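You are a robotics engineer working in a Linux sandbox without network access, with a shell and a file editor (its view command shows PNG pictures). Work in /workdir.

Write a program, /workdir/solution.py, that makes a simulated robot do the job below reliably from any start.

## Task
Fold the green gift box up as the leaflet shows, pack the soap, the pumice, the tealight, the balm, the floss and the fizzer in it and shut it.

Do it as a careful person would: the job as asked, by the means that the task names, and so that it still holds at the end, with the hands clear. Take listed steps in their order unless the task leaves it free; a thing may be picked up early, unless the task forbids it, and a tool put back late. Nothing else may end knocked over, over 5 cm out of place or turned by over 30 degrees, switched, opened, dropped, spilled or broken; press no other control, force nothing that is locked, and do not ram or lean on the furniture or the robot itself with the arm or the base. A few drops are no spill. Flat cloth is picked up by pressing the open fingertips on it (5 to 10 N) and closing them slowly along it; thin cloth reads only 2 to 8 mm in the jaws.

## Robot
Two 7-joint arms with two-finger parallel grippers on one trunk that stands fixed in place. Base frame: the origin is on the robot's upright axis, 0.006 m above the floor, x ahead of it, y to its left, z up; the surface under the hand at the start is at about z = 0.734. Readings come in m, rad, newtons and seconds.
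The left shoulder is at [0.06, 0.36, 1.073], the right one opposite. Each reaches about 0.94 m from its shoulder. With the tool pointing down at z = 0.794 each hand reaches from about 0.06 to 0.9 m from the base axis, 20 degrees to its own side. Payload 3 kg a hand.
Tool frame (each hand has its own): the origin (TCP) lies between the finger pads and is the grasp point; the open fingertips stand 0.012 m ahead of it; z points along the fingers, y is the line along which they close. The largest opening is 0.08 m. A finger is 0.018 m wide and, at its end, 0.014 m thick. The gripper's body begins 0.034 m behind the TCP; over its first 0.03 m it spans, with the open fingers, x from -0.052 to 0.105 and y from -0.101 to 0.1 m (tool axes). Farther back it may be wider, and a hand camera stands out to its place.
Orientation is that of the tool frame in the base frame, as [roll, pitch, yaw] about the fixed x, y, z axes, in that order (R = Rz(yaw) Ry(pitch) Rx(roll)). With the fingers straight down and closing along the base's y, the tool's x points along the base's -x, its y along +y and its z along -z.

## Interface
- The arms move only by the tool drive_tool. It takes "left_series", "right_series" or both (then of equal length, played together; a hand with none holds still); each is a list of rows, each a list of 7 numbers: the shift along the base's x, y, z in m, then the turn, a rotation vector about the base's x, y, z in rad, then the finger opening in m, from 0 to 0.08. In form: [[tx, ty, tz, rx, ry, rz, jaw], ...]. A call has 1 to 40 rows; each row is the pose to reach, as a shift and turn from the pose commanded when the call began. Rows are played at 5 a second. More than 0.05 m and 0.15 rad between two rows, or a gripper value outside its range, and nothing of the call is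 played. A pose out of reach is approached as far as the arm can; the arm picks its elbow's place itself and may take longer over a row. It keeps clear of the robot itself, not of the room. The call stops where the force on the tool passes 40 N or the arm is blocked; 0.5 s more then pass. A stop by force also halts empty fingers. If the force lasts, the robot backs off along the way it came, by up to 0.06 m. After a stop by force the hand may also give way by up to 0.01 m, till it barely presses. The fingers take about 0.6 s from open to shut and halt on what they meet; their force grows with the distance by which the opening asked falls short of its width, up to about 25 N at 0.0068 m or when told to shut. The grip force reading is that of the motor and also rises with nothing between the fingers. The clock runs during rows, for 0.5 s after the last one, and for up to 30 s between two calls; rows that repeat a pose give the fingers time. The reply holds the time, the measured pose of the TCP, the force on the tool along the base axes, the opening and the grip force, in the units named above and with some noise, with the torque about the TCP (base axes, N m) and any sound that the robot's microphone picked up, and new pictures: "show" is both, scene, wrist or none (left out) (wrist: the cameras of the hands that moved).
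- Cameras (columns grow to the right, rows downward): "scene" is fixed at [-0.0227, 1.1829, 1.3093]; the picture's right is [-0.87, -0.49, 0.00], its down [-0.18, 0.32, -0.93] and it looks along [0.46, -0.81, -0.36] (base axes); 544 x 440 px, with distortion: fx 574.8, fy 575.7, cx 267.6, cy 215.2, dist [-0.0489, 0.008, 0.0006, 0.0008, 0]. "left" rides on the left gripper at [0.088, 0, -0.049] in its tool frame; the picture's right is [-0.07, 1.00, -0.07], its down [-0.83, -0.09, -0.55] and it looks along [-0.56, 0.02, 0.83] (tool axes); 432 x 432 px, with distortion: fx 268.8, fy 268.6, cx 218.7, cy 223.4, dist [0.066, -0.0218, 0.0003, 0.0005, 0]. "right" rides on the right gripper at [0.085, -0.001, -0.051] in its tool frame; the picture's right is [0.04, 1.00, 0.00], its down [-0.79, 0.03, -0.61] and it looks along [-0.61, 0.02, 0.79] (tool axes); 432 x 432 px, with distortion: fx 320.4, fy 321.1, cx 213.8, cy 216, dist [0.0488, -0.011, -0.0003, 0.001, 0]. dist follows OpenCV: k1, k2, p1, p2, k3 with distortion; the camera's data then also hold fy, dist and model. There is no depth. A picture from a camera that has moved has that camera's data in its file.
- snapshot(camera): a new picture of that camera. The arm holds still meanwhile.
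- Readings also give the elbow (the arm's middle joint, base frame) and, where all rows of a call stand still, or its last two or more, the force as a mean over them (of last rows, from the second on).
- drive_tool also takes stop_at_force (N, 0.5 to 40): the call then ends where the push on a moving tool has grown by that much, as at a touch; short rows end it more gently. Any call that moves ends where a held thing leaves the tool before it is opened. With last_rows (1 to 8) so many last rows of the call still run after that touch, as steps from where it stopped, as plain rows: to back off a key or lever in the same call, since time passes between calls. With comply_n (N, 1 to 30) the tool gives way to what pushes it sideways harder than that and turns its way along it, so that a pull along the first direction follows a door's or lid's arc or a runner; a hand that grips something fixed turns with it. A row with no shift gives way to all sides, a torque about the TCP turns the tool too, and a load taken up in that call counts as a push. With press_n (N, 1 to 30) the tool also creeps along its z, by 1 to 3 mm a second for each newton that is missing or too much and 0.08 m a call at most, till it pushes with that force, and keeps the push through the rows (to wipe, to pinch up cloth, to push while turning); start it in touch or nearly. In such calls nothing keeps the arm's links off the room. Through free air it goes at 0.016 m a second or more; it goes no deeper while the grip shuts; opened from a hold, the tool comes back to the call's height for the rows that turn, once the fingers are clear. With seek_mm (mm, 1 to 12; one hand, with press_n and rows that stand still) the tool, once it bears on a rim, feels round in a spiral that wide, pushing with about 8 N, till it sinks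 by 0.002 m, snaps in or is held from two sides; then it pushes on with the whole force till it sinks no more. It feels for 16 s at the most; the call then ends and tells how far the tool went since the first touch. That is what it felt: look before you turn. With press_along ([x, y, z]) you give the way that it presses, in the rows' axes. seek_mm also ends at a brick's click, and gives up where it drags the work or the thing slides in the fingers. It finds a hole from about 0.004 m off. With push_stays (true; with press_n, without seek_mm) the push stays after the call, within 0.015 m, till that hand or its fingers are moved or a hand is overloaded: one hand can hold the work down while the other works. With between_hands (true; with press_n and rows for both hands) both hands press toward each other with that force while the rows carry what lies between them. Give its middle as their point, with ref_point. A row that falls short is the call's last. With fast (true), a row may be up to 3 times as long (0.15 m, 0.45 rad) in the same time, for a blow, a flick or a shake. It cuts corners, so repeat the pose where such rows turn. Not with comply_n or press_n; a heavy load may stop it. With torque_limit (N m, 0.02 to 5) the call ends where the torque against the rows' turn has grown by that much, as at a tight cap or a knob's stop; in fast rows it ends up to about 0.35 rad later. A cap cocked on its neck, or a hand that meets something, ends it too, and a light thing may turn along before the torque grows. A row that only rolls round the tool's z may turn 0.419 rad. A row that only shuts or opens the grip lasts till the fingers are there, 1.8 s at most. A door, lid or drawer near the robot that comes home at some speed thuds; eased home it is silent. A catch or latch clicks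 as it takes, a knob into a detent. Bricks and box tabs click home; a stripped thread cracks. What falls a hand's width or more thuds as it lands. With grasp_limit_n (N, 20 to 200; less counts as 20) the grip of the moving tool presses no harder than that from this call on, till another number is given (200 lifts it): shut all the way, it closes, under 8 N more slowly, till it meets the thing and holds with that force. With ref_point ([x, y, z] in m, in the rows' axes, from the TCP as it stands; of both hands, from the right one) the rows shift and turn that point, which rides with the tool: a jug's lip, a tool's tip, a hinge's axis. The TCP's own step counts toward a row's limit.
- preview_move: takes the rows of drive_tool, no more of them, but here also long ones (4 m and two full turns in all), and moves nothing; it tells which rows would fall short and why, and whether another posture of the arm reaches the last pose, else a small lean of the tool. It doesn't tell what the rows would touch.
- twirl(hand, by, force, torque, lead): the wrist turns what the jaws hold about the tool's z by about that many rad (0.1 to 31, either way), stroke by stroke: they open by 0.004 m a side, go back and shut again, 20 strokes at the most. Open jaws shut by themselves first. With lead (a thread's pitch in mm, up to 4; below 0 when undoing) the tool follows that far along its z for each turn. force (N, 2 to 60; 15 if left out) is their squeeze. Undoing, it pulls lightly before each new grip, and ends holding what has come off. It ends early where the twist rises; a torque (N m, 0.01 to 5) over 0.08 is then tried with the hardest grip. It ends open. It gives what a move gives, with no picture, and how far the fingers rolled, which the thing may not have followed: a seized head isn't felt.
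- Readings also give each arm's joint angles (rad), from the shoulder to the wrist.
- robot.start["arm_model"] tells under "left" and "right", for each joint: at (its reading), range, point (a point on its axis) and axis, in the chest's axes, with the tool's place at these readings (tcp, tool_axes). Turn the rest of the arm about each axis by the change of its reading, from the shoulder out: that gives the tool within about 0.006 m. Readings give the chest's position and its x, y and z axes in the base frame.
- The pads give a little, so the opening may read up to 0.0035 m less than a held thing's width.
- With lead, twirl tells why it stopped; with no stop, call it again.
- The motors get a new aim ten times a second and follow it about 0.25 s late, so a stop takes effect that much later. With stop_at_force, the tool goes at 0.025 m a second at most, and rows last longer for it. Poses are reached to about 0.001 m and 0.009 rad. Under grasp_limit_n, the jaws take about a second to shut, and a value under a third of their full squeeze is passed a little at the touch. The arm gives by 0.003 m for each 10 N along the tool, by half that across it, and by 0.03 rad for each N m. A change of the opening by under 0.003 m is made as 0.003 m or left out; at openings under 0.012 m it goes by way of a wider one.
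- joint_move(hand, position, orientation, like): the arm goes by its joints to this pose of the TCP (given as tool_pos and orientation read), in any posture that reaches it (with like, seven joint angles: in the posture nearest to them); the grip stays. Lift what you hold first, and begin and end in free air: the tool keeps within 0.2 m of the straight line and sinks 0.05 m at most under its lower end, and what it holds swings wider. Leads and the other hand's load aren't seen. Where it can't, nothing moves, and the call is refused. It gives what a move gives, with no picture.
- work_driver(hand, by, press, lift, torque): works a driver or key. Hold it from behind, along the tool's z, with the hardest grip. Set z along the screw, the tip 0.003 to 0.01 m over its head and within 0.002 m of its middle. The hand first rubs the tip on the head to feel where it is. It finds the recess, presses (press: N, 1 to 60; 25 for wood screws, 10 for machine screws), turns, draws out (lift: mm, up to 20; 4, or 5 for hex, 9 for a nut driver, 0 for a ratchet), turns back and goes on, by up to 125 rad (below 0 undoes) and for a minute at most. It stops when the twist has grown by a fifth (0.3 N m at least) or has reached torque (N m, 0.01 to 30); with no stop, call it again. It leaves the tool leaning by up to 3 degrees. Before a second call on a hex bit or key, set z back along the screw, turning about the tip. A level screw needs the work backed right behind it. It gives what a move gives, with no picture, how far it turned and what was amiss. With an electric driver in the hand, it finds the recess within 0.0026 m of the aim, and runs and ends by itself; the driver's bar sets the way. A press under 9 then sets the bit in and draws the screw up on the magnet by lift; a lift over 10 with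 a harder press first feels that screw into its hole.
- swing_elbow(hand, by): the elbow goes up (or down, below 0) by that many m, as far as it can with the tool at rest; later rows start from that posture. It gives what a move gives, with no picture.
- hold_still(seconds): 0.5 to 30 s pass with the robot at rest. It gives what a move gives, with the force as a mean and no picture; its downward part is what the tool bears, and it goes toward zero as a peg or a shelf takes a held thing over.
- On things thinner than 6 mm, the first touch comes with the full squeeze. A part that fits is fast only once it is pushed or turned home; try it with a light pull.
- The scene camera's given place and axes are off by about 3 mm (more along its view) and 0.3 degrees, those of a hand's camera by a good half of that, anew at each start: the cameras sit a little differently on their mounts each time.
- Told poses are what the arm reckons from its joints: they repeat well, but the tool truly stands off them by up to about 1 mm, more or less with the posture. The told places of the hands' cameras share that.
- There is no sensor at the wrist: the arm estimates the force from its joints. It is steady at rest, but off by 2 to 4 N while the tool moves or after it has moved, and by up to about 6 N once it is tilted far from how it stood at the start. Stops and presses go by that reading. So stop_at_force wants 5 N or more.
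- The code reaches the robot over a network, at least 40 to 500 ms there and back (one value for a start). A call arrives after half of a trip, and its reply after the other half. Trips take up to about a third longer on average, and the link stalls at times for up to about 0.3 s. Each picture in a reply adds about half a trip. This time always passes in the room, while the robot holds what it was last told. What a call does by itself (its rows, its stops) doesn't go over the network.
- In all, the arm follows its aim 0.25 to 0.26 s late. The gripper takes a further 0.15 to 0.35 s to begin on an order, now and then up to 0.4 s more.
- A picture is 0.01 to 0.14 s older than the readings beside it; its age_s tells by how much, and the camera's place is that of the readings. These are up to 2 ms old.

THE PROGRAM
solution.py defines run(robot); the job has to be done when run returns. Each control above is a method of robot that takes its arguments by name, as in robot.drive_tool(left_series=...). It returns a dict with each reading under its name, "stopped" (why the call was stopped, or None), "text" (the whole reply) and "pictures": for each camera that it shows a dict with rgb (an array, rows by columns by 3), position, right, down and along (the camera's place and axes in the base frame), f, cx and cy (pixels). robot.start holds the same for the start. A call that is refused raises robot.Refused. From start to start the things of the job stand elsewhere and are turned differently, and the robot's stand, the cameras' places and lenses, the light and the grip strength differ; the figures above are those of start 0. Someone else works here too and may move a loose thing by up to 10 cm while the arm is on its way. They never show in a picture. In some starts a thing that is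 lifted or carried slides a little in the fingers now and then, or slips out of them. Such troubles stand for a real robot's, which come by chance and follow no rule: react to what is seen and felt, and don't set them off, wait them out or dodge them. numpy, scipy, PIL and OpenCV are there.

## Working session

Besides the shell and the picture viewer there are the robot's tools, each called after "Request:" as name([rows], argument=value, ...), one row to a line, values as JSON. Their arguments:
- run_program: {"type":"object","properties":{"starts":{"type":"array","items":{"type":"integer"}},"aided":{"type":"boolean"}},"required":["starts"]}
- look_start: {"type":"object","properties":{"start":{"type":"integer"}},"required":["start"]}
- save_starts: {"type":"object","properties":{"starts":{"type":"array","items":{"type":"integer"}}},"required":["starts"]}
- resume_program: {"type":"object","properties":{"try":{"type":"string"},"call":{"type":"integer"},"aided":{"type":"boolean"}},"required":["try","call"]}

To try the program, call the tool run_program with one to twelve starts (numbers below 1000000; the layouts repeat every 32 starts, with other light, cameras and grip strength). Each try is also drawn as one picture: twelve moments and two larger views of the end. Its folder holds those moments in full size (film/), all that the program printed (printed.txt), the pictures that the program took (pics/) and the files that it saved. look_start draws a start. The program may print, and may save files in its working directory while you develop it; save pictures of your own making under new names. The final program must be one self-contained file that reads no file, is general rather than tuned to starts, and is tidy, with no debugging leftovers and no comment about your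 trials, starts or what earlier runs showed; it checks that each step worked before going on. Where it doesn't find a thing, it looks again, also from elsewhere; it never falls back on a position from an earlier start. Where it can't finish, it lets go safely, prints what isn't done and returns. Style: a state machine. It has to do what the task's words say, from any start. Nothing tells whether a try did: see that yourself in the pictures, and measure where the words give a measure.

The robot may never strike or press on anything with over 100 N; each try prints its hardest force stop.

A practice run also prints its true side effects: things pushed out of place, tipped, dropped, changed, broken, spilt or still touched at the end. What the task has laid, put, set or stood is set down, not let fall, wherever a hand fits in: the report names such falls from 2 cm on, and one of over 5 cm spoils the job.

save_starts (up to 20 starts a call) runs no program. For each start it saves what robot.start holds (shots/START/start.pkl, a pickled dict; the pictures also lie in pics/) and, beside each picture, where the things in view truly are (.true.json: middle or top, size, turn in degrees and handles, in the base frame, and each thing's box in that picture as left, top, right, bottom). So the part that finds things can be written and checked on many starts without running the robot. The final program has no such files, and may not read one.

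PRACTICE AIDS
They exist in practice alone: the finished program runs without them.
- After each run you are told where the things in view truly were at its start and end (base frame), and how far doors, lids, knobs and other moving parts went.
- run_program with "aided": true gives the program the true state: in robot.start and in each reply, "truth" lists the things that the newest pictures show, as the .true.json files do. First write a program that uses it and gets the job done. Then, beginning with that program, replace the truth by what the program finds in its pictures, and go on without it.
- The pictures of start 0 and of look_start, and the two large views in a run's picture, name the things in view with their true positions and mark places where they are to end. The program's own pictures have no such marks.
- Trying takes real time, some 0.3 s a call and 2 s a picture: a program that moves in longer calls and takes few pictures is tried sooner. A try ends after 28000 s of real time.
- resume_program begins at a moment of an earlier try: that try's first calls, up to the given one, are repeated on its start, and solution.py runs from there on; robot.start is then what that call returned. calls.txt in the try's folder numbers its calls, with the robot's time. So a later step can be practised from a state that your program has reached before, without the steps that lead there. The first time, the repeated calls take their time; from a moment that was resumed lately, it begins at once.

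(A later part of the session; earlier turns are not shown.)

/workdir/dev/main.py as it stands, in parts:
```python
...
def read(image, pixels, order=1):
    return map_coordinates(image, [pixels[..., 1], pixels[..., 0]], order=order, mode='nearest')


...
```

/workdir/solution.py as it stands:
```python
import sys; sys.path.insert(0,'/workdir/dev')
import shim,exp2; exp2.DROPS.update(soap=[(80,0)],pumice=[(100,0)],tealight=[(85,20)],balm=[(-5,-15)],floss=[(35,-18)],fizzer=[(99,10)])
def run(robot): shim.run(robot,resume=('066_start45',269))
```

```bash
cd /workdir && cat src/a_*.py src/b_*.py
```

```text
"""Fold the green gift box, pack the six things in it and shut it.

Lengths are in mm and angles in degrees. The box's own frame has its origin on the table under
the middle of its floor, x to the right and y toward the lid. A hand's pose is the vector
[x, y, z, heading, tilt, roll, jaw]; the heading is the side on which its camera stands.
"""
import copy
import itertools
import re
from collections import Counter
from contextlib import suppress
from dataclasses import dataclass, replace

import cv2
import numpy as np
from scipy.ndimage import map_coordinates
from scipy.optimize import minimize
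from scipy.spatial import ConvexHull
from scipy.spatial.transform import Rotation

SIDE = {-1: 'left', 1: 'right'}
FLIP = np.diag([1.0, -1.0, -1.0])
TIP, HALF, THICK = 12.0, 8.7, 13.5      # a fingertip's lead on the TCP, half width and thickness
REACH = 785                             # how far from its shoulder an upright hand works
WEIGHTS = (1, 2.5, 1.5)                 # how much brightness, red to green and green to blue count in an edge


class Trouble(Exception):
    """A step went wrong and may be tried again."""


class GiveUp(Exception):
    """The job can't be finished."""


# ---------------------------------------------------------------- geometry

def vec(*values):
    return np.array(values, float)


def unit(v):
    return v / np.linalg.norm(v, axis=-1, keepdims=True)


def cosd(angle):
    return np.cos(np.radians(angle))


def sind(angle):
    return np.sin(np.radians(angle))


def wrap(angle, period=360):
    return (angle + period / 2) % period - period / 2


def rz(angle):
    c, s = cosd(angle), sind(angle)
    return np.array([[c, -s, 0], [s, c, 0], [0, 0, 1]])


def axes(q):
    """The tool's axes in a pose."""
    return Rotation.from_euler('ZYX', q[3:6], degrees=True).as_matrix() @ FLIP


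def angles(tool_axes, near):
    """Heading (the one nearest to `near`), tilt and roll of these tool axes."""
    heading, tilt, roll = Rotation.from_matrix(tool_axes @ FLIP).as_euler('ZYX', degrees=True)
    return near + wrap(heading - near), tilt, roll


def pose(point, heading=180, tilt=0, roll=0, jaw=0, at=(0, 0, TIP)):
    """The pose that puts the tool's point `at` on `point`."""
    q = vec(0, 0, 0, heading, tilt, roll, jaw)
    q[:3] = np.asarray(point) - axes(q) @ at
    return q


def shifted(q, shift):
    return np.r_[q[:3] + shift, q[3:]]


def opened(q, jaw):
    return np.r_[q[:6], np.clip(jaw, 0, 80)]


def raised(q, z):
    return shifted(q, (0, 0, max(z - q[2], 0)))


def swung(q, point, axis, angle):
    """The pose turned about a line."""
    turn = Rotation.from_rotvec(np.radians(angle) * axis).as_matrix()
    return np.r_[point + turn @ (q[:3] - point), angles(turn @ axes(q), q[3]), q[6]]


def from_shoulder(k, point):
    return np.r_[point[:2] - (60, -360 * k), 0]


def leaned(k, q, point):
    """The pose, leaned about the point toward the shoulder as far as the arm's reach needs."""
    axis = unit(np.cross(from_shoulder(k, q), (0, 0, 1)))
    for angle in range(0, 41, 2):
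        lean = swung(q, point, axis, angle)
        if np.linalg.norm(from_shoulder(k, lean[:3] - 207 * axes(lean)[:, 2])) < REACH:
            break
    return lean


def finger(q, sign, rise=0):
    """Points round one finger, that far up from its tip."""
    corners = [(x, sign * (q[6] / 2 + y), TIP - rise) for x in (-HALF, 0, HALF) for y in (0, THICK + 0.35 * rise)]
    return q[:3] + np.array(corners) @ axes(q).T


class Frame:
    """A frame that lies on the table."""

    def __init__(self, origin, yaw):
        self.origin, self.yaw, self.turn = np.array(origin, float), yaw, rz(yaw)

    def point(self, x, y, z=0):
        return self.origin + self.turn @ vec(x, y, z)

    def local(self, points):
        return (points - self.origin) @ self.turn

    def toward(self, other, share):
        return Frame(self.origin + share * (other.origin - self.origin),
                     self.yaw + share * wrap(other.yaw - self.yaw))

    def side(self, k, x, y, z, tilt=0, jaw=0, at=(0, 0, TIP), roll=0, swing=0):
        """A pose of the hand on side k (-1 left, 1 right), mirrored for the left one.

        Unswung, the camera points outward; `at` is (outward, toward the lid, along the fingers).
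        """
        heading = 180 + wrap(self.yaw + 90) + k * (90 + swing)
        return pose(self.point(k * x, y, z), heading, tilt, k * roll, jaw, (at[0], -k * at[1], at[2]))


def robust_step(misfit, guess, spread, noise):
    """A better guess, with little heed to misfits beyond the noise; `spread` is how far it is apt to lie from 0."""
    now = misfit(guess)
    slopes = np.column_stack([misfit(guess + nudge) - now for nudge in 0.01 * np.eye(len(guess))]) / 0.01
    step, prior = np.zeros(len(guess)), (3 / spread) ** 2
    for scale in noise * np.geomspace(3, 1, 12):
        weighted = slopes.T / (1 + ((now + slopes @ step) / scale) ** 2)
        step = -np.linalg.solve(weighted @ slopes + np.diag(prior), weighted @ now + prior * guess)
    return guess + step


def read(image, pixels, order=1):
    return map_coordinates(image, [pixels[..., 1], pixels[..., 0]], order=order, mode='nearest')


class View:
    """A picture from a hand's camera, less the part that its fingers hide."""

    def __init__(self, picture, hand, shift=0):
        self.eye = 1000 * np.asarray(picture['position'], float) + shift
        self.axes = np.column_stack([picture['right'], picture['down'], picture['along']])
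        self.focal = vec(picture['f'], picture.get('fy', picture['f']))
        self.centre = vec(picture['cx'], picture['cy'])
        self.dist = picture.get('dist', np.zeros(5))
        r, g, b = np.moveaxis(np.log(cv2.GaussianBlur(np.float32(picture['rgb']), (0, 0), 0.7) + 10), 2, 0)
        flanks = [(8, sign * (hand[6] / 2 + y), z) for sign in (-1, 1) for y in (10, 12) for z in (-10, -13, -16)]
        white = self.project(hand[:3] + flanks @ axes(hand).T)      # the fingers' pale flanks show the colour cast
        self.colour = np.dstack([image - np.median(read(image, white)) for image in ((r + g) / 2, r - g, g - b)])
        self.clear = np.ones(r.shape, np.uint8)
        for sign in (-1, 1):
            outline = self.project(np.r_[finger(hand, sign, -2), finger(hand, sign, 45)])
            cv2.fillConvexPoly(self.clear, cv2.convexHull(np.int32(outline)), 0)
        self.clear = cv2.erode(self.clear, np.ones((13, 13)), borderValue=0)
        card = np.median(np.r_[(g - r)[(g - r > 0.14) & (g - b > 0.05)], np.full(500, 0.36)])
        self.green = np.float32(np.clip(np.minimum(g - r - 0.45 * card, g - b + 0.2) / (0.4 * card), -1, 1) * self.clear)
        self.green_shape = cv2.morphologyEx(self.green, cv2.MORPH_CLOSE, np.ones((7, 7)))[::2, ::2]

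    def corrected(self, error):
        """The view with its camera shifted (three lengths) and turned (three angles) in its own axes."""
        view = copy.copy(self)
        view.eye = self.eye + self.axes @ error[:3]
        view.axes = self.axes @ Rotation.from_rotvec(error[3:], degrees=True).as_matrix()
        return view

    def project(self, points):
        seen = (points - self.eye) @ self.axes
        x, y = np.moveaxis(np.clip(seen[..., :2] / np.maximum(seen[..., 2:], 1), -1.3, 1.3), -1, 0)
        k1, k2, p1, p2, k3 = self.dist
        r = x * x + y * y
        gain = 1 + r * (k1 + r * (k2 + r * k3))
        return self.centre + self.focal * np.stack(
            [x * gain + 2 * p1 * x * y + p2 * (r + 2 * x * x),
             y * gain + 2 * p2 * x * y + p1 * (r + 2 * y * y)], -1)

    def shows(self, pixels):
        return read(self.clear, pixels, order=0) > 0

    def plan(self, image, xs, ys, z):
        """The image laid out on a level plane (rows along x), and where it is known."""
        x, y = np.meshgrid(xs, ys, indexing='ij')
        pixels = self.project(np.dstack([x, y, np.full(x.shape, z)])).astype(np.float32)
        return (cv2.remap(image, pixels, None, cv2.INTER_LINEAR, borderMode=cv2.BORDER_REPLICATE),
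                self.shows(pixels))


def find_table_edge(groups, z, nearest, farthest):
    """The frame on the table's front edge: the line that is an edge in each group of views."""
    xs, ys = np.arange(180, 680, 1.5), np.arange(-540, 541, 6.0)
    slopes = np.tan(np.radians(np.arange(-12, 12.1, 0.2)))
    rows = np.arange(len(xs))[:, None] + slopes[:, None, None] * ys / 1.5
    columns = np.broadcast_to(np.arange(len(ys)), rows.shape)
    score = (xs > nearest) & (xs < farthest)
    for group in groups:
        total, count = 0, 0
        for view in group:
            image, known = view.plan(view.colour, xs, ys, z)
            rise = np.linalg.norm(np.gradient(cv2.GaussianBlur(image, (0, 0), 1.5), axis=0) * WEIGHTS, axis=2)
            total, count = total + np.tanh(rise / 0.05) * known, count + known
        total, count = (map_coordinates(np.float32(a), [rows, columns], order=1).sum(2) for a in (total, count))
        score = score * (total + 8) / (count + 30)
    slope, row = np.unravel_index(score.argmax(), score.shape)
    return Frame((xs[row], 0, z), -90 - np.degrees(np.arctan(slopes[slope])))


# ---------------------------------------------------------------- seeing the box

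class Panel:
    """One convex piece of the 3 mm card as it lies in the flat blank; its first edge is its crease."""

    def __init__(self, parent, corners, creases=(0,)):
        self.parent = parent
        self.corners = np.c_[np.array(corners, float), np.zeros(len(corners))]
        steps = np.roll(self.corners, -1, 0) - self.corners
        outward = unit(np.cross(steps, (0, 0, 1)))
        outward *= np.sign(outward[0] @ (self.corners[0] - self.corners.mean(0)))
        self.axis = np.cross((0, 0, 1), outward[0])
        self.solid = np.r_[self.corners + (0, 0, 1.5), self.corners - (0, 0, 1.5)]
        self.normals = np.r_[outward, [(0, 0, 1), (0, 0, -1)]]
        self.offsets = np.r_[np.sum(outward * self.corners, 1), 1.5, 1.5]
        self.is_green = np.r_[np.isin(np.arange(len(corners)), creases), True, True]
        counts = np.maximum(np.linalg.norm(steps, axis=1) // 4, 1).astype(int)
        edge = np.repeat(np.arange(len(corners)), counts)
        share = np.concatenate([(np.arange(n) + 0.5) / n for n in counts])
        self.rim = self.corners[edge] + share[:, None] * steps[edge]
        self.rim_along, self.rim_out = unit(steps)[edge], outward[edge]

    def hit(self, eye, rays):
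        """How far along each ray it meets the card, and whether the card is green there."""
        slope = rays @ self.normals.T + 1e-9
        reach = (self.offsets - self.normals @ eye) / slope
        entry = np.where(slope < 0, reach, -np.inf)
        met = entry.max(1) < np.where(slope > 0, reach, np.inf).min(1)
        return np.where(met, entry.max(1), np.inf), met & self.is_green[entry.argmax(1)]


def cut_blank():
    def strip(parent, y0, y1, half0, half1, creases=(0, 2)):
        return Panel(parent, [(-half0, y0), (half0, y0), (half1, y1), (-half1, y1)], creases)

    panels = {'floor': strip(None, -64, 64, 91.5, 91.5, range(4)),
              'front': strip('floor', -64, -102, 92.5, 92.5),
              'top': strip('front', -102, -109, 88, 88),
              'inner': strip('top', -109, -144, 88, 85.5, (0,)),
              'back': strip('floor', 64, 102, 91.5, 91.5),
              'lid': strip('back', 102, 220.3, 86.7, 86.7, range(4)),
              'flap': strip('lid', 220.3, 249, 81, 70.5, (0,))}
    for k, side in SIDE.items():
        for name, parent, corners, creases in (
                ('side', 'floor', [(91.5, -61), (91.5, 61), (128.5, 61), (128.5, -61)], (0, 1, 3)),
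                ('front ear', f'{side} side', [(95, -61), (126.7, -61), (126.7, -89), (117.5, -109), (95, -109)], (0,)),
                ('back ear', f'{side} side', [(95, 61), (126.7, 61), (126.7, 87), (117.5, 106), (95, 106)], (0,)),
                ('wing', 'lid', [(86.7, 107.5), (86.7, 213), (116, 202), (116, 141), (108, 126), (99, 114)], (0,))):
            panels[f'{side} {name}'] = Panel(parent, np.array(corners) * (k, 1), creases)
    return panels


PANELS = cut_blank()


class Box(Frame):
    """The box's place on the table and the angle of each crease."""

    def __init__(self, origin, yaw, folds=None):
        super().__init__(origin, yaw)
        self.folds = dict(folds or dict.fromkeys(PANELS, 0.0))

    def changed(self, names, change):
        """The box after a change of x, y, z, yaw and the named creases."""
        folds = {name: self.folds[name] + by for name, by in zip(names, change[4:])}
        return Box(self.origin + change[:3], self.yaw + change[3], self.folds | folds)

    def folded(self, folds):
        return Box(self.origin, self.yaw, self.folds | folds)

    def is_begun(self):
        return any(self.folds.values())

    def frames(self):
        """The turn and shift that carry each panel from the flat blank into the room."""
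        frames = {None: (self.turn, self.origin + (0, 0, 1.5))}
        turns = Rotation.from_rotvec([p.axis * self.folds[n] for n, p in PANELS.items()], degrees=True)
        for (name, panel), fold in zip(PANELS.items(), turns.as_matrix()):
            turn, shift = frames[panel.parent]
            frames[name] = turn @ fold, shift + turn @ (panel.corners[0] - fold @ panel.corners[0])
        del frames[None]
        return frames

    def solids(self):
        return [PANELS[name].solid @ turn.T + shift for name, (turn, shift) in self.frames().items()]

    def distance(self, points):
        """How far the points lie outside of it, seen from above."""
        hulls = [ConvexHull(solid[:, :2]).equations for solid in self.solids()]
        return np.min([np.max(points[..., :2] @ hull[:, :2].T + hull[:, 2], -1) for hull in hulls], 0)

    def cover(self, views):
        """How much more green than other ground the box's shape covers in the views."""
        solids, total = self.solids(), 0
        ends = np.cumsum([len(solid) for solid in solids])[:-1]
        for view in views:
            mask = np.zeros(view.green_shape.shape, np.uint8)
            for pixels in np.split(np.int32(8 * view.project(np.concatenate(solids))), ends):
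                cv2.fillConvexPoly(mask, cv2.convexHull(pixels), 1, shift=4)
            total += view.green_shape[mask > 0].sum()
        return total

    def edges(self, view, names=PANELS):
        """Where the view should show green ending: rim points by panel, pixels, outward normals."""
        frames, owners, rims, points, steps = self.frames(), [], [], [], []
        for name in names:
            panel, (turn, shift) = PANELS[name], frames[name]
            eye = (view.eye - shift) @ turn
            rim = panel.rim + (0, 0, 1.5 * np.sign(eye[2]))
            step = unit(np.cross(rim - eye, panel.rim_along))
            step *= np.sign(np.sum(step * panel.rim_out, 1, keepdims=True) + 1e-9)
            owners += [name] * len(rim)
            rims.append(rim)
            points.append(rim @ turn.T + shift)
            steps.append(step @ turn.T)
        owners, rims, points, steps = np.array(owners), *map(np.concatenate, (rims, points, steps))
        rays = np.r_[points - 1.3 * steps, points + 1.3 * steps] - view.eye
        reach, green = map(np.array, zip(*(PANELS[name].hit((view.eye - shift) @ turn, rays @ turn)
                                           for name, (turn, shift) in frames.items())))
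        first = reach.argmin(0)
        inside, outside = np.split(green[first, np.arange(len(rays))], 2)
        pixels = view.project(points)
        keep = inside & ~outside & (np.array(list(frames))[first[:len(points)]] == owners) & view.shows(pixels)
        return ({name: rims[keep & (owners == name)] for name in names}, pixels[keep],
                unit(view.project((points + steps)[keep]) - pixels[keep]))

    def support(self, views, names=PANELS):
        """The share of these panels' expected edges that the views bear out."""
        gaps = np.concatenate([edge_gaps(view, *self.edges(view, names)[1:], 2.0) for view in views])
        return np.isfinite(gaps).sum() / (len(gaps) + 4)

    def matches(self, view, reach):
        """Rim points by panel, the pixels at which the view shows them, and the edges' normals."""
        rims, pixels, normals = self.edges(view)
        return rims, pixels + edge_gaps(view, pixels, normals, reach)[:, None] * normals, normals

    def misfit(self, views, matches):
        frames, parts = self.frames(), []
        for view, (rims, found, normals) in zip(views, matches):
            points = np.concatenate([rim @ frames[name][0].T + frames[name][1] for name, rim in rims.items()])
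            parts.append(np.nan_to_num(np.sum((view.project(points) - found) * normals, 1)))
        return np.concatenate(parts)

    def snapped(self, views, names=(), z_spread=0.01):
        """The box with its place and the named creases fitted to the nearest edges."""
        spread = np.r_[30, 30, z_spread, np.full(1 + len(names), 30)]
        return self.changed(names, adjust(lambda by: (self.changed(names, by), views), spread))

    def fitted(self, views, names=()):
        """The box that fits the views, searched for from this one."""
        box, best = self, self.cover(views)
        outer = [name for name in names if 'ear' not in name]
        for size in (8, 4, 2):
            moves = np.diag(size * np.r_[1, 1, 0, 0.5, np.ones(len(outer))])
            for _ in range(12):
                before = best
                for move in np.r_[moves, -moves]:
                    trial = box.changed(outer, move)
                    cover = trial.cover(views)
                    if cover > best + 5 and all(trial.folds[name] >= min(-8, box.folds[name]) for name in outer):
                        box, best = trial, cover
                if best == before:
                    break
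        box = box.snapped(views, outer)
        for name in names:
            if name.startswith(('left', 'right')):
                trials = [box.folded({name: angle}) for angle in range(-48 if 'ear' in name else 0, 136, 3)]
                box = max(trials, key=lambda t: t.support(views, [name]) - abs(t.folds[name] - self.folds[name]) / 400)
        return box.snapped(views, names)

    def merit(self, views):
        return self.cover(views) * (1 + self.support(views))

    def found_in(self, views):
        """A box of this shape anywhere in these views of the table, roughly; or None."""
        xs, ys, z = np.arange(150, 1100, 4.0), np.arange(-750, 750, 4.0), self.origin[2]
        plans = [view.plan(view.green, xs, ys, z + 3) for view in views]
        green = np.float32(sum(image * known for image, known in plans) / (0.01 + sum(known for _, known in plans)))
        found = []
        for yaw in range(-180, 180, 4):
            shape = np.zeros((141, 141), np.float32)
            for solid in Box((0, 0, 0), yaw, self.folds).solids():
                cv2.fillConvexPoly(shape, cv2.convexHull(np.int32(np.round(solid[:, 1::-1] / 4 + 70))), 1)
            match = cv2.filter2D(green, -1, shape / shape.sum(), borderType=cv2.BORDER_CONSTANT)
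            row, column = np.unravel_index(match.argmax(), match.shape)
            found.append((match.max(), xs[row], ys[column], yaw))
        score, x, y, yaw = max(found)
        return Box((x, y, z), yaw, self.folds) if score > 0.5 else None


def edge_gaps(view, pixels, normals, reach):
    """How far along each normal green ends in the picture; nan where it doesn't within reach."""
    steps = np.arange(-reach, reach + 0.1, 0.5)
    green = read(view.green, pixels[:, None] + steps[:, None] * normals[:, None])
    before, after = green[:, :-1], green[:, 1:]
    gaps = np.where((before > 0) & (after <= 0), steps[:-1] + 0.5 * before / np.maximum(before - after, 1e-6), np.inf)
    gaps = gaps[np.arange(len(gaps)), np.abs(gaps).argmin(1)]
    return np.where(np.isfinite(gaps), gaps, np.nan)


def adjust(scene, spread):
    """The values for which the box and the views that `scene` makes of them agree best."""
    guess = np.zeros(len(spread))
    for reach in (11, 7, 4, 3):
        box, views = scene(guess)
        matches = [box.matches(view, reach) for view in views]
        guess = robust_step(lambda by: Box.misfit(*scene(by), matches), guess, spread, reach / 4)
    return guess


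def camera_errors(blank, views):
    """How far each hand's camera is off its told place, from views (left, right, left ...) of the flat blank."""
    def scene(guess):
        errors = np.split(guess, [6, 12])
        return blank.changed((), errors[2]), [view.corrected(errors[i % 2]) for i, view in enumerate(views)]

    return dict(zip(SIDE, np.split(adjust(scene, np.r_[np.tile([2, 2, 3, 0.2, 0.2, 0.2], 2), 30, 30, 0.2, 30]), [6, 12])))


def hand_error(blank, view):
    """How far a hand is off its reckoned place, from its view of the flat blank."""
    error = adjust(lambda by: (blank, [view.corrected(by)]), vec(9, 9, 9, 0.01, 0.01, 0.01))
    if blank.support([view.corrected(error)]) < 0.5:
        raise Trouble('the box is no longer where it was')
    return view.axes @ error[:3]
```

```bash
cd /workdir && dev/mk; cp dev/main.py solution.py && python -c "import ast;ast.parse(open('solution.py').read())" && wc -l solution.py && cat dev/mk dev/use dev/drops && cat dev/shim.py
```

```text
1534 solution.py
#!/bin/bash
cd /workdir; cat src/[a-z]_*.py > dev/main.py
#!/bin/bash
cd /workdir; dev/mk
printf "import sys; sys.path.insert(0,'/workdir/dev')\nimport shim\ndef run(robot): shim.run(robot,%s)\n" "$1" > solution.py
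cd dev; python -c "import shim"; python -m pyflakes main.py 2>/dev/null
#!/bin/bash
cd /workdir/dev; ./use "resume=('$1',$2)$4"; sed -i "s/^import shim/import shim,exp2; exp2.DROPS.update($3)/" ../solution.py
import sys,pickle,os,time,traceback
import main
from main import *
np.set_printoptions(precision=1,suppress=True,linewidth=220)
NAME={'front wall':'front','wall top':'top','inner wall':'inner','back wall':'back','lid flap':'flap','left lid wing':'left wing','right lid wing':'right wing'}
def ab(n): return ''.join(w[0] for w in n.split()) if ' ' in n else n[:2]
class Done(BaseException): pass
class Spy:
    def __init__(s,r,n=0):
        s.r=r; s.n=n; s.T={}; s.fresh={}; s.Refused=r.Refused; s.start=r.start; s.peak={'left':0,'right':0}; s.note(r.start); s.det=open('detail.txt','w',buffering=1); s.where=''
    def note(s,o):
        s.t=o.get('time') or s.__dict__.get('t',0)
        for t in o.get('truth') or []:
            n=t['name'].replace('green gift box ','').replace('green gift ',''); n=NAME.get(n,n); s.T[n]=s.fresh[n]=t
    def __getattr__(s,name):
        def f(**kw):
            s.n+=1; o=getattr(s.r,name)(**kw); s.note(o)
            if name!='snapshot':
                for h in s.peak: s.peak[h]=max(s.peak[h],np.linalg.norm(o[h+'_wrist_force']))
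                if 'left the tool' in str(o['stopped']): print('   LEFT',s.n,s.where)
                if 'heard' in o: print('   heard',s.n,o['heard'])
                if 'out of reach' in o['text']: print('   REACH',s.n,[l for l in o['text'].split('\n') if 'out of reach' in l])
            return o
        return f
def run(robot,until=None,resume=None,film=(),stop_on_trouble=False,margin=False):
    sys.stdout=open('log.txt','w',buffering=1)
    assert bool(resume)==(robot.start['time']>0),'wrong tool'
    if resume:
        D=pickle.load(open(f'/workdir/runs/{resume[0]}/states.pkl','rb'))[resume[1]]; spy=Spy(robot,resume[1])
        job=Job.__new__(Job); job.fallen=set(); job.failed_grips=[]; job.__dict__.update(pickle.loads(D['job'])); job.arms=Arms.__new__(Arms); job.arms.__dict__.update(pickle.loads(D['arms'])); job.arms.robot=spy; job.arms.reply=robot.start; job.arms.load=None; job.arms.postures=ELBOWS_WIDE if job.arms.postures[0][0]<0 else ELBOWS_UP
    else: spy=Spy(robot); job=Job(spy)
    states={}; looks=[]
    def truthline():
        b=spy.T.get('box'); return ' '.join(f"{ab(n)}{t['now']:.0f}" for n,t in spy.fresh.items() if 'now' in t and abs(t['now'])>1.5)+(f" {b['centre']} {b['yaw']} {b['tilt']}" if b else '')
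    def wrapstate(name):
        f=getattr(Job,name)
        def g(self):
            if name==until: raise Done
            states[spy.n]=dict(state=name,job=pickle.dumps({k:v for k,v in self.__dict__.items() if k not in('arms','first_views')}),arms=pickle.dumps({k:v for k,v in self.arms.__dict__.items() if k not in('robot','reply','seen')}))
            print(f'> {name} {spy.n} t{spy.t:.0f}',end=''); return f(self)
        g.__name__=name; setattr(Job,name,g)
    for n in STATES:
        if hasattr(Job,n): wrapstate(n)
    def after(owner,name,post):
        f=getattr(owner,name)
        def g(*a,**k):
            pre=job.box; r=f(*a,**k); post(r,pre,*a); return r
        setattr(owner,name,g)
    def sawbox(views,pre,self,names=(),*a):
        b=self.box; t=spy.T.get('box'); s=f'  box sup {b.support(views):.2f}'
        s+=f" err {(b.origin-1000*np.array(t['centre']))[:2]} {wrap(b.yaw-t['yaw']):.1f}" if t else ''
        print(s,'at',self.edge.local(b.origin)[:2].round(),f'{wrap(b.yaw-self.edge.yaw):.0f}',' '.join(f"{ab(n)} {b.folds[n]:.0f}"+(f"/{spy.T[n]['now']:.0f}" if n in spy.fresh else '') for n in PANELS if n in names))
    after(Job,'see_box',sawbox)
    look=Arms.look
    def lookx(self,sides=SIDE):
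        pics=[]; snap=spy.snapshot; n0=spy.n; old=spy.fresh; spy.fresh={}
        def sn(camera): o=snap(camera=camera); pics.append((o['pictures'][camera],self.measured(-1 if camera=='left' else 1))); return o
        spy.snapshot=sn; r=look(self,sides); del spy.snapshot
        if pics: looks.append(dict(n=spy.n,by=sys._getframe(1).f_code.co_name,hands=[q for p,q in pics],sides=list(sides),box=job.box,unchanged=job.unchanged,errors=self.camera_errors,shifts={k:self.error(k) for k in SIDE},things=dict(job.things),T=dict(spy.T),fresh=list(spy.fresh),table=job.table,names=sys._getframe(1).f_locals.get('names'),thing=sys._getframe(1).f_locals.get('thing') or sys._getframe(2).f_locals.get('name')))
        else: spy.fresh=old
        return r
    Arms.look=lookx
    def err(t):
        u=spy.T.get(t.name)
        return f"{t.name[:4]} {t.score:.2f}"+(f" e{(t.place-1000*np.array(u['centre']))[:2]}"+('' if t.round else f" {wrap(t.yaw-u['yaw'],180):.0f}")+f" w{t.size[1]-1000*u['size'][1]:.0f}"+(f" TILT{u['tilt']}" if u['tilt']>2 else '') if u else f' {t.place[:2].round()}')
    after(Job,'see_thing',lambda t,*a:print('  saw',err(t),(t.face,round(t.place[2]-job.table)) if t.plain or t.place[2]>job.table+4 else ''))
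    after(Job,'see_contents',lambda r,*a:r and print('  in:',*[err(t)+f' r{room_for_lid(job.box,t.outline()[0]):.0f};' for t in ([r[n] for n in KINDS if n in r][-1 if len(r)<6 else 0:])]))
    after(main,'choose_slot',lambda t,*a:print('  slot',job.box.local(t.place)[:2]-SLOTS[t.name][:2],f'room {t.score:.1f}'))
    after(Job,'feel_table',lambda r,*a:print(f'  table {job.table:.1f}',spy.T['box']['foot_top_z'] if spy.T else '',job.edge.origin[0],round(job.edge.yaw,1),[f'{t.score:.2f}' for t in job.things.values()]))
    after(Arms,'correct',lambda r,pre,self,k,e:print(f' [{k} err {self.wide_errors[k]}]',end=''))
    def stroke(owner,name):
        f=getattr(owner,name)
        def g(*a,**k):
            spy.peak={'left':0,'right':0}; spy.where=name
            try: r=f(*a,**k)
            finally: spy.where=''
            print(f'  {name}',a[2] if len(a)>2 and isinstance(a[2],int) else '',f"F {spy.peak['left']:.0f} {spy.peak['right']:.0f}",'' if r is None else np.round(r,1)); return r
        setattr(owner,name,g)
    for n in STROKES:
        if hasattr(main,n): stroke(main,n)
    play=Arms.play
    def playx(self,rows,options):
        if spy.where in film: spy.fresh={}; options=dict(options,show='both')
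        try: play(self,rows,options)
        finally: print(spy.n,sys._getframe(2).f_code.co_name,sys._getframe(2).f_lineno,*[f"|{(self.measured(k)-self.aim[k])[:3]} F{np.round(self.reply[h+'_wrist_force']).astype(int)} w{self.measured(k)[6]:.1f} q{np.degrees(self.reply[h+'_joint angles']).round().astype(int).tolist()}" for k,h in SIDE.items()],truthline() if spy.where in film else '',file=spy.det)
        if margin and spy.where:
            d=(self.aim[1]-self.aim[-1])[:3]*(1,1,0)
            if np.linalg.norm(d)<200:
                spy.n+=1; o=robot.preview_move(left_series=[[0,-0.002*i,0,0,0,0,self.aim[-1][6]/1000] for i in range(1,21)]); t=o['text'] if isinstance(o,dict) else str(o)
                if 'meet' in t: print('     margin',sys._getframe(2).f_code.co_name,sys._getframe(2).f_lineno,t[:130].replace('\n',' '),np.round(self.reply['left_elbow'],2).tolist(),np.round(self.reply['right_elbow'],2).tolist())
    Arms.play=playx
    if stop_on_trouble:
        let_go=Job.let_go; count=[0]
        def lg(self):
            spy.fresh={}; [spy.snapshot(camera=c) for c in ('scene',)]; self.arms.look(); print('  at',spy.n,truthline()); count[0]+=1
            if count[0]>=stop_on_trouble: raise Done
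            let_go(self)
        Job.let_go=lg
    if resume: Job.find_box=getattr(Job,D['state'])
    try: job.run()
    except Done: pass
    except Exception: traceback.print_exc(file=sys.stdout)
    print('end',spy.n,round(spy.t),'cpu',round(time.process_time()))
    pickle.dump(states,open('states.pkl','wb')); pickle.dump(looks,open('looks.pkl','wb'))
STATES='find_box feel_table check_cameras check_hands raise_sides turn_ears fold_front seat_tabs crease_lid pack shut_lid check_lid'.split()
STROKES='feel_beside slide raise_side fold_ears roll_front lock_front crease_wing crease_flap lower_lid tuck_flap press_lid set_down'.split()
```

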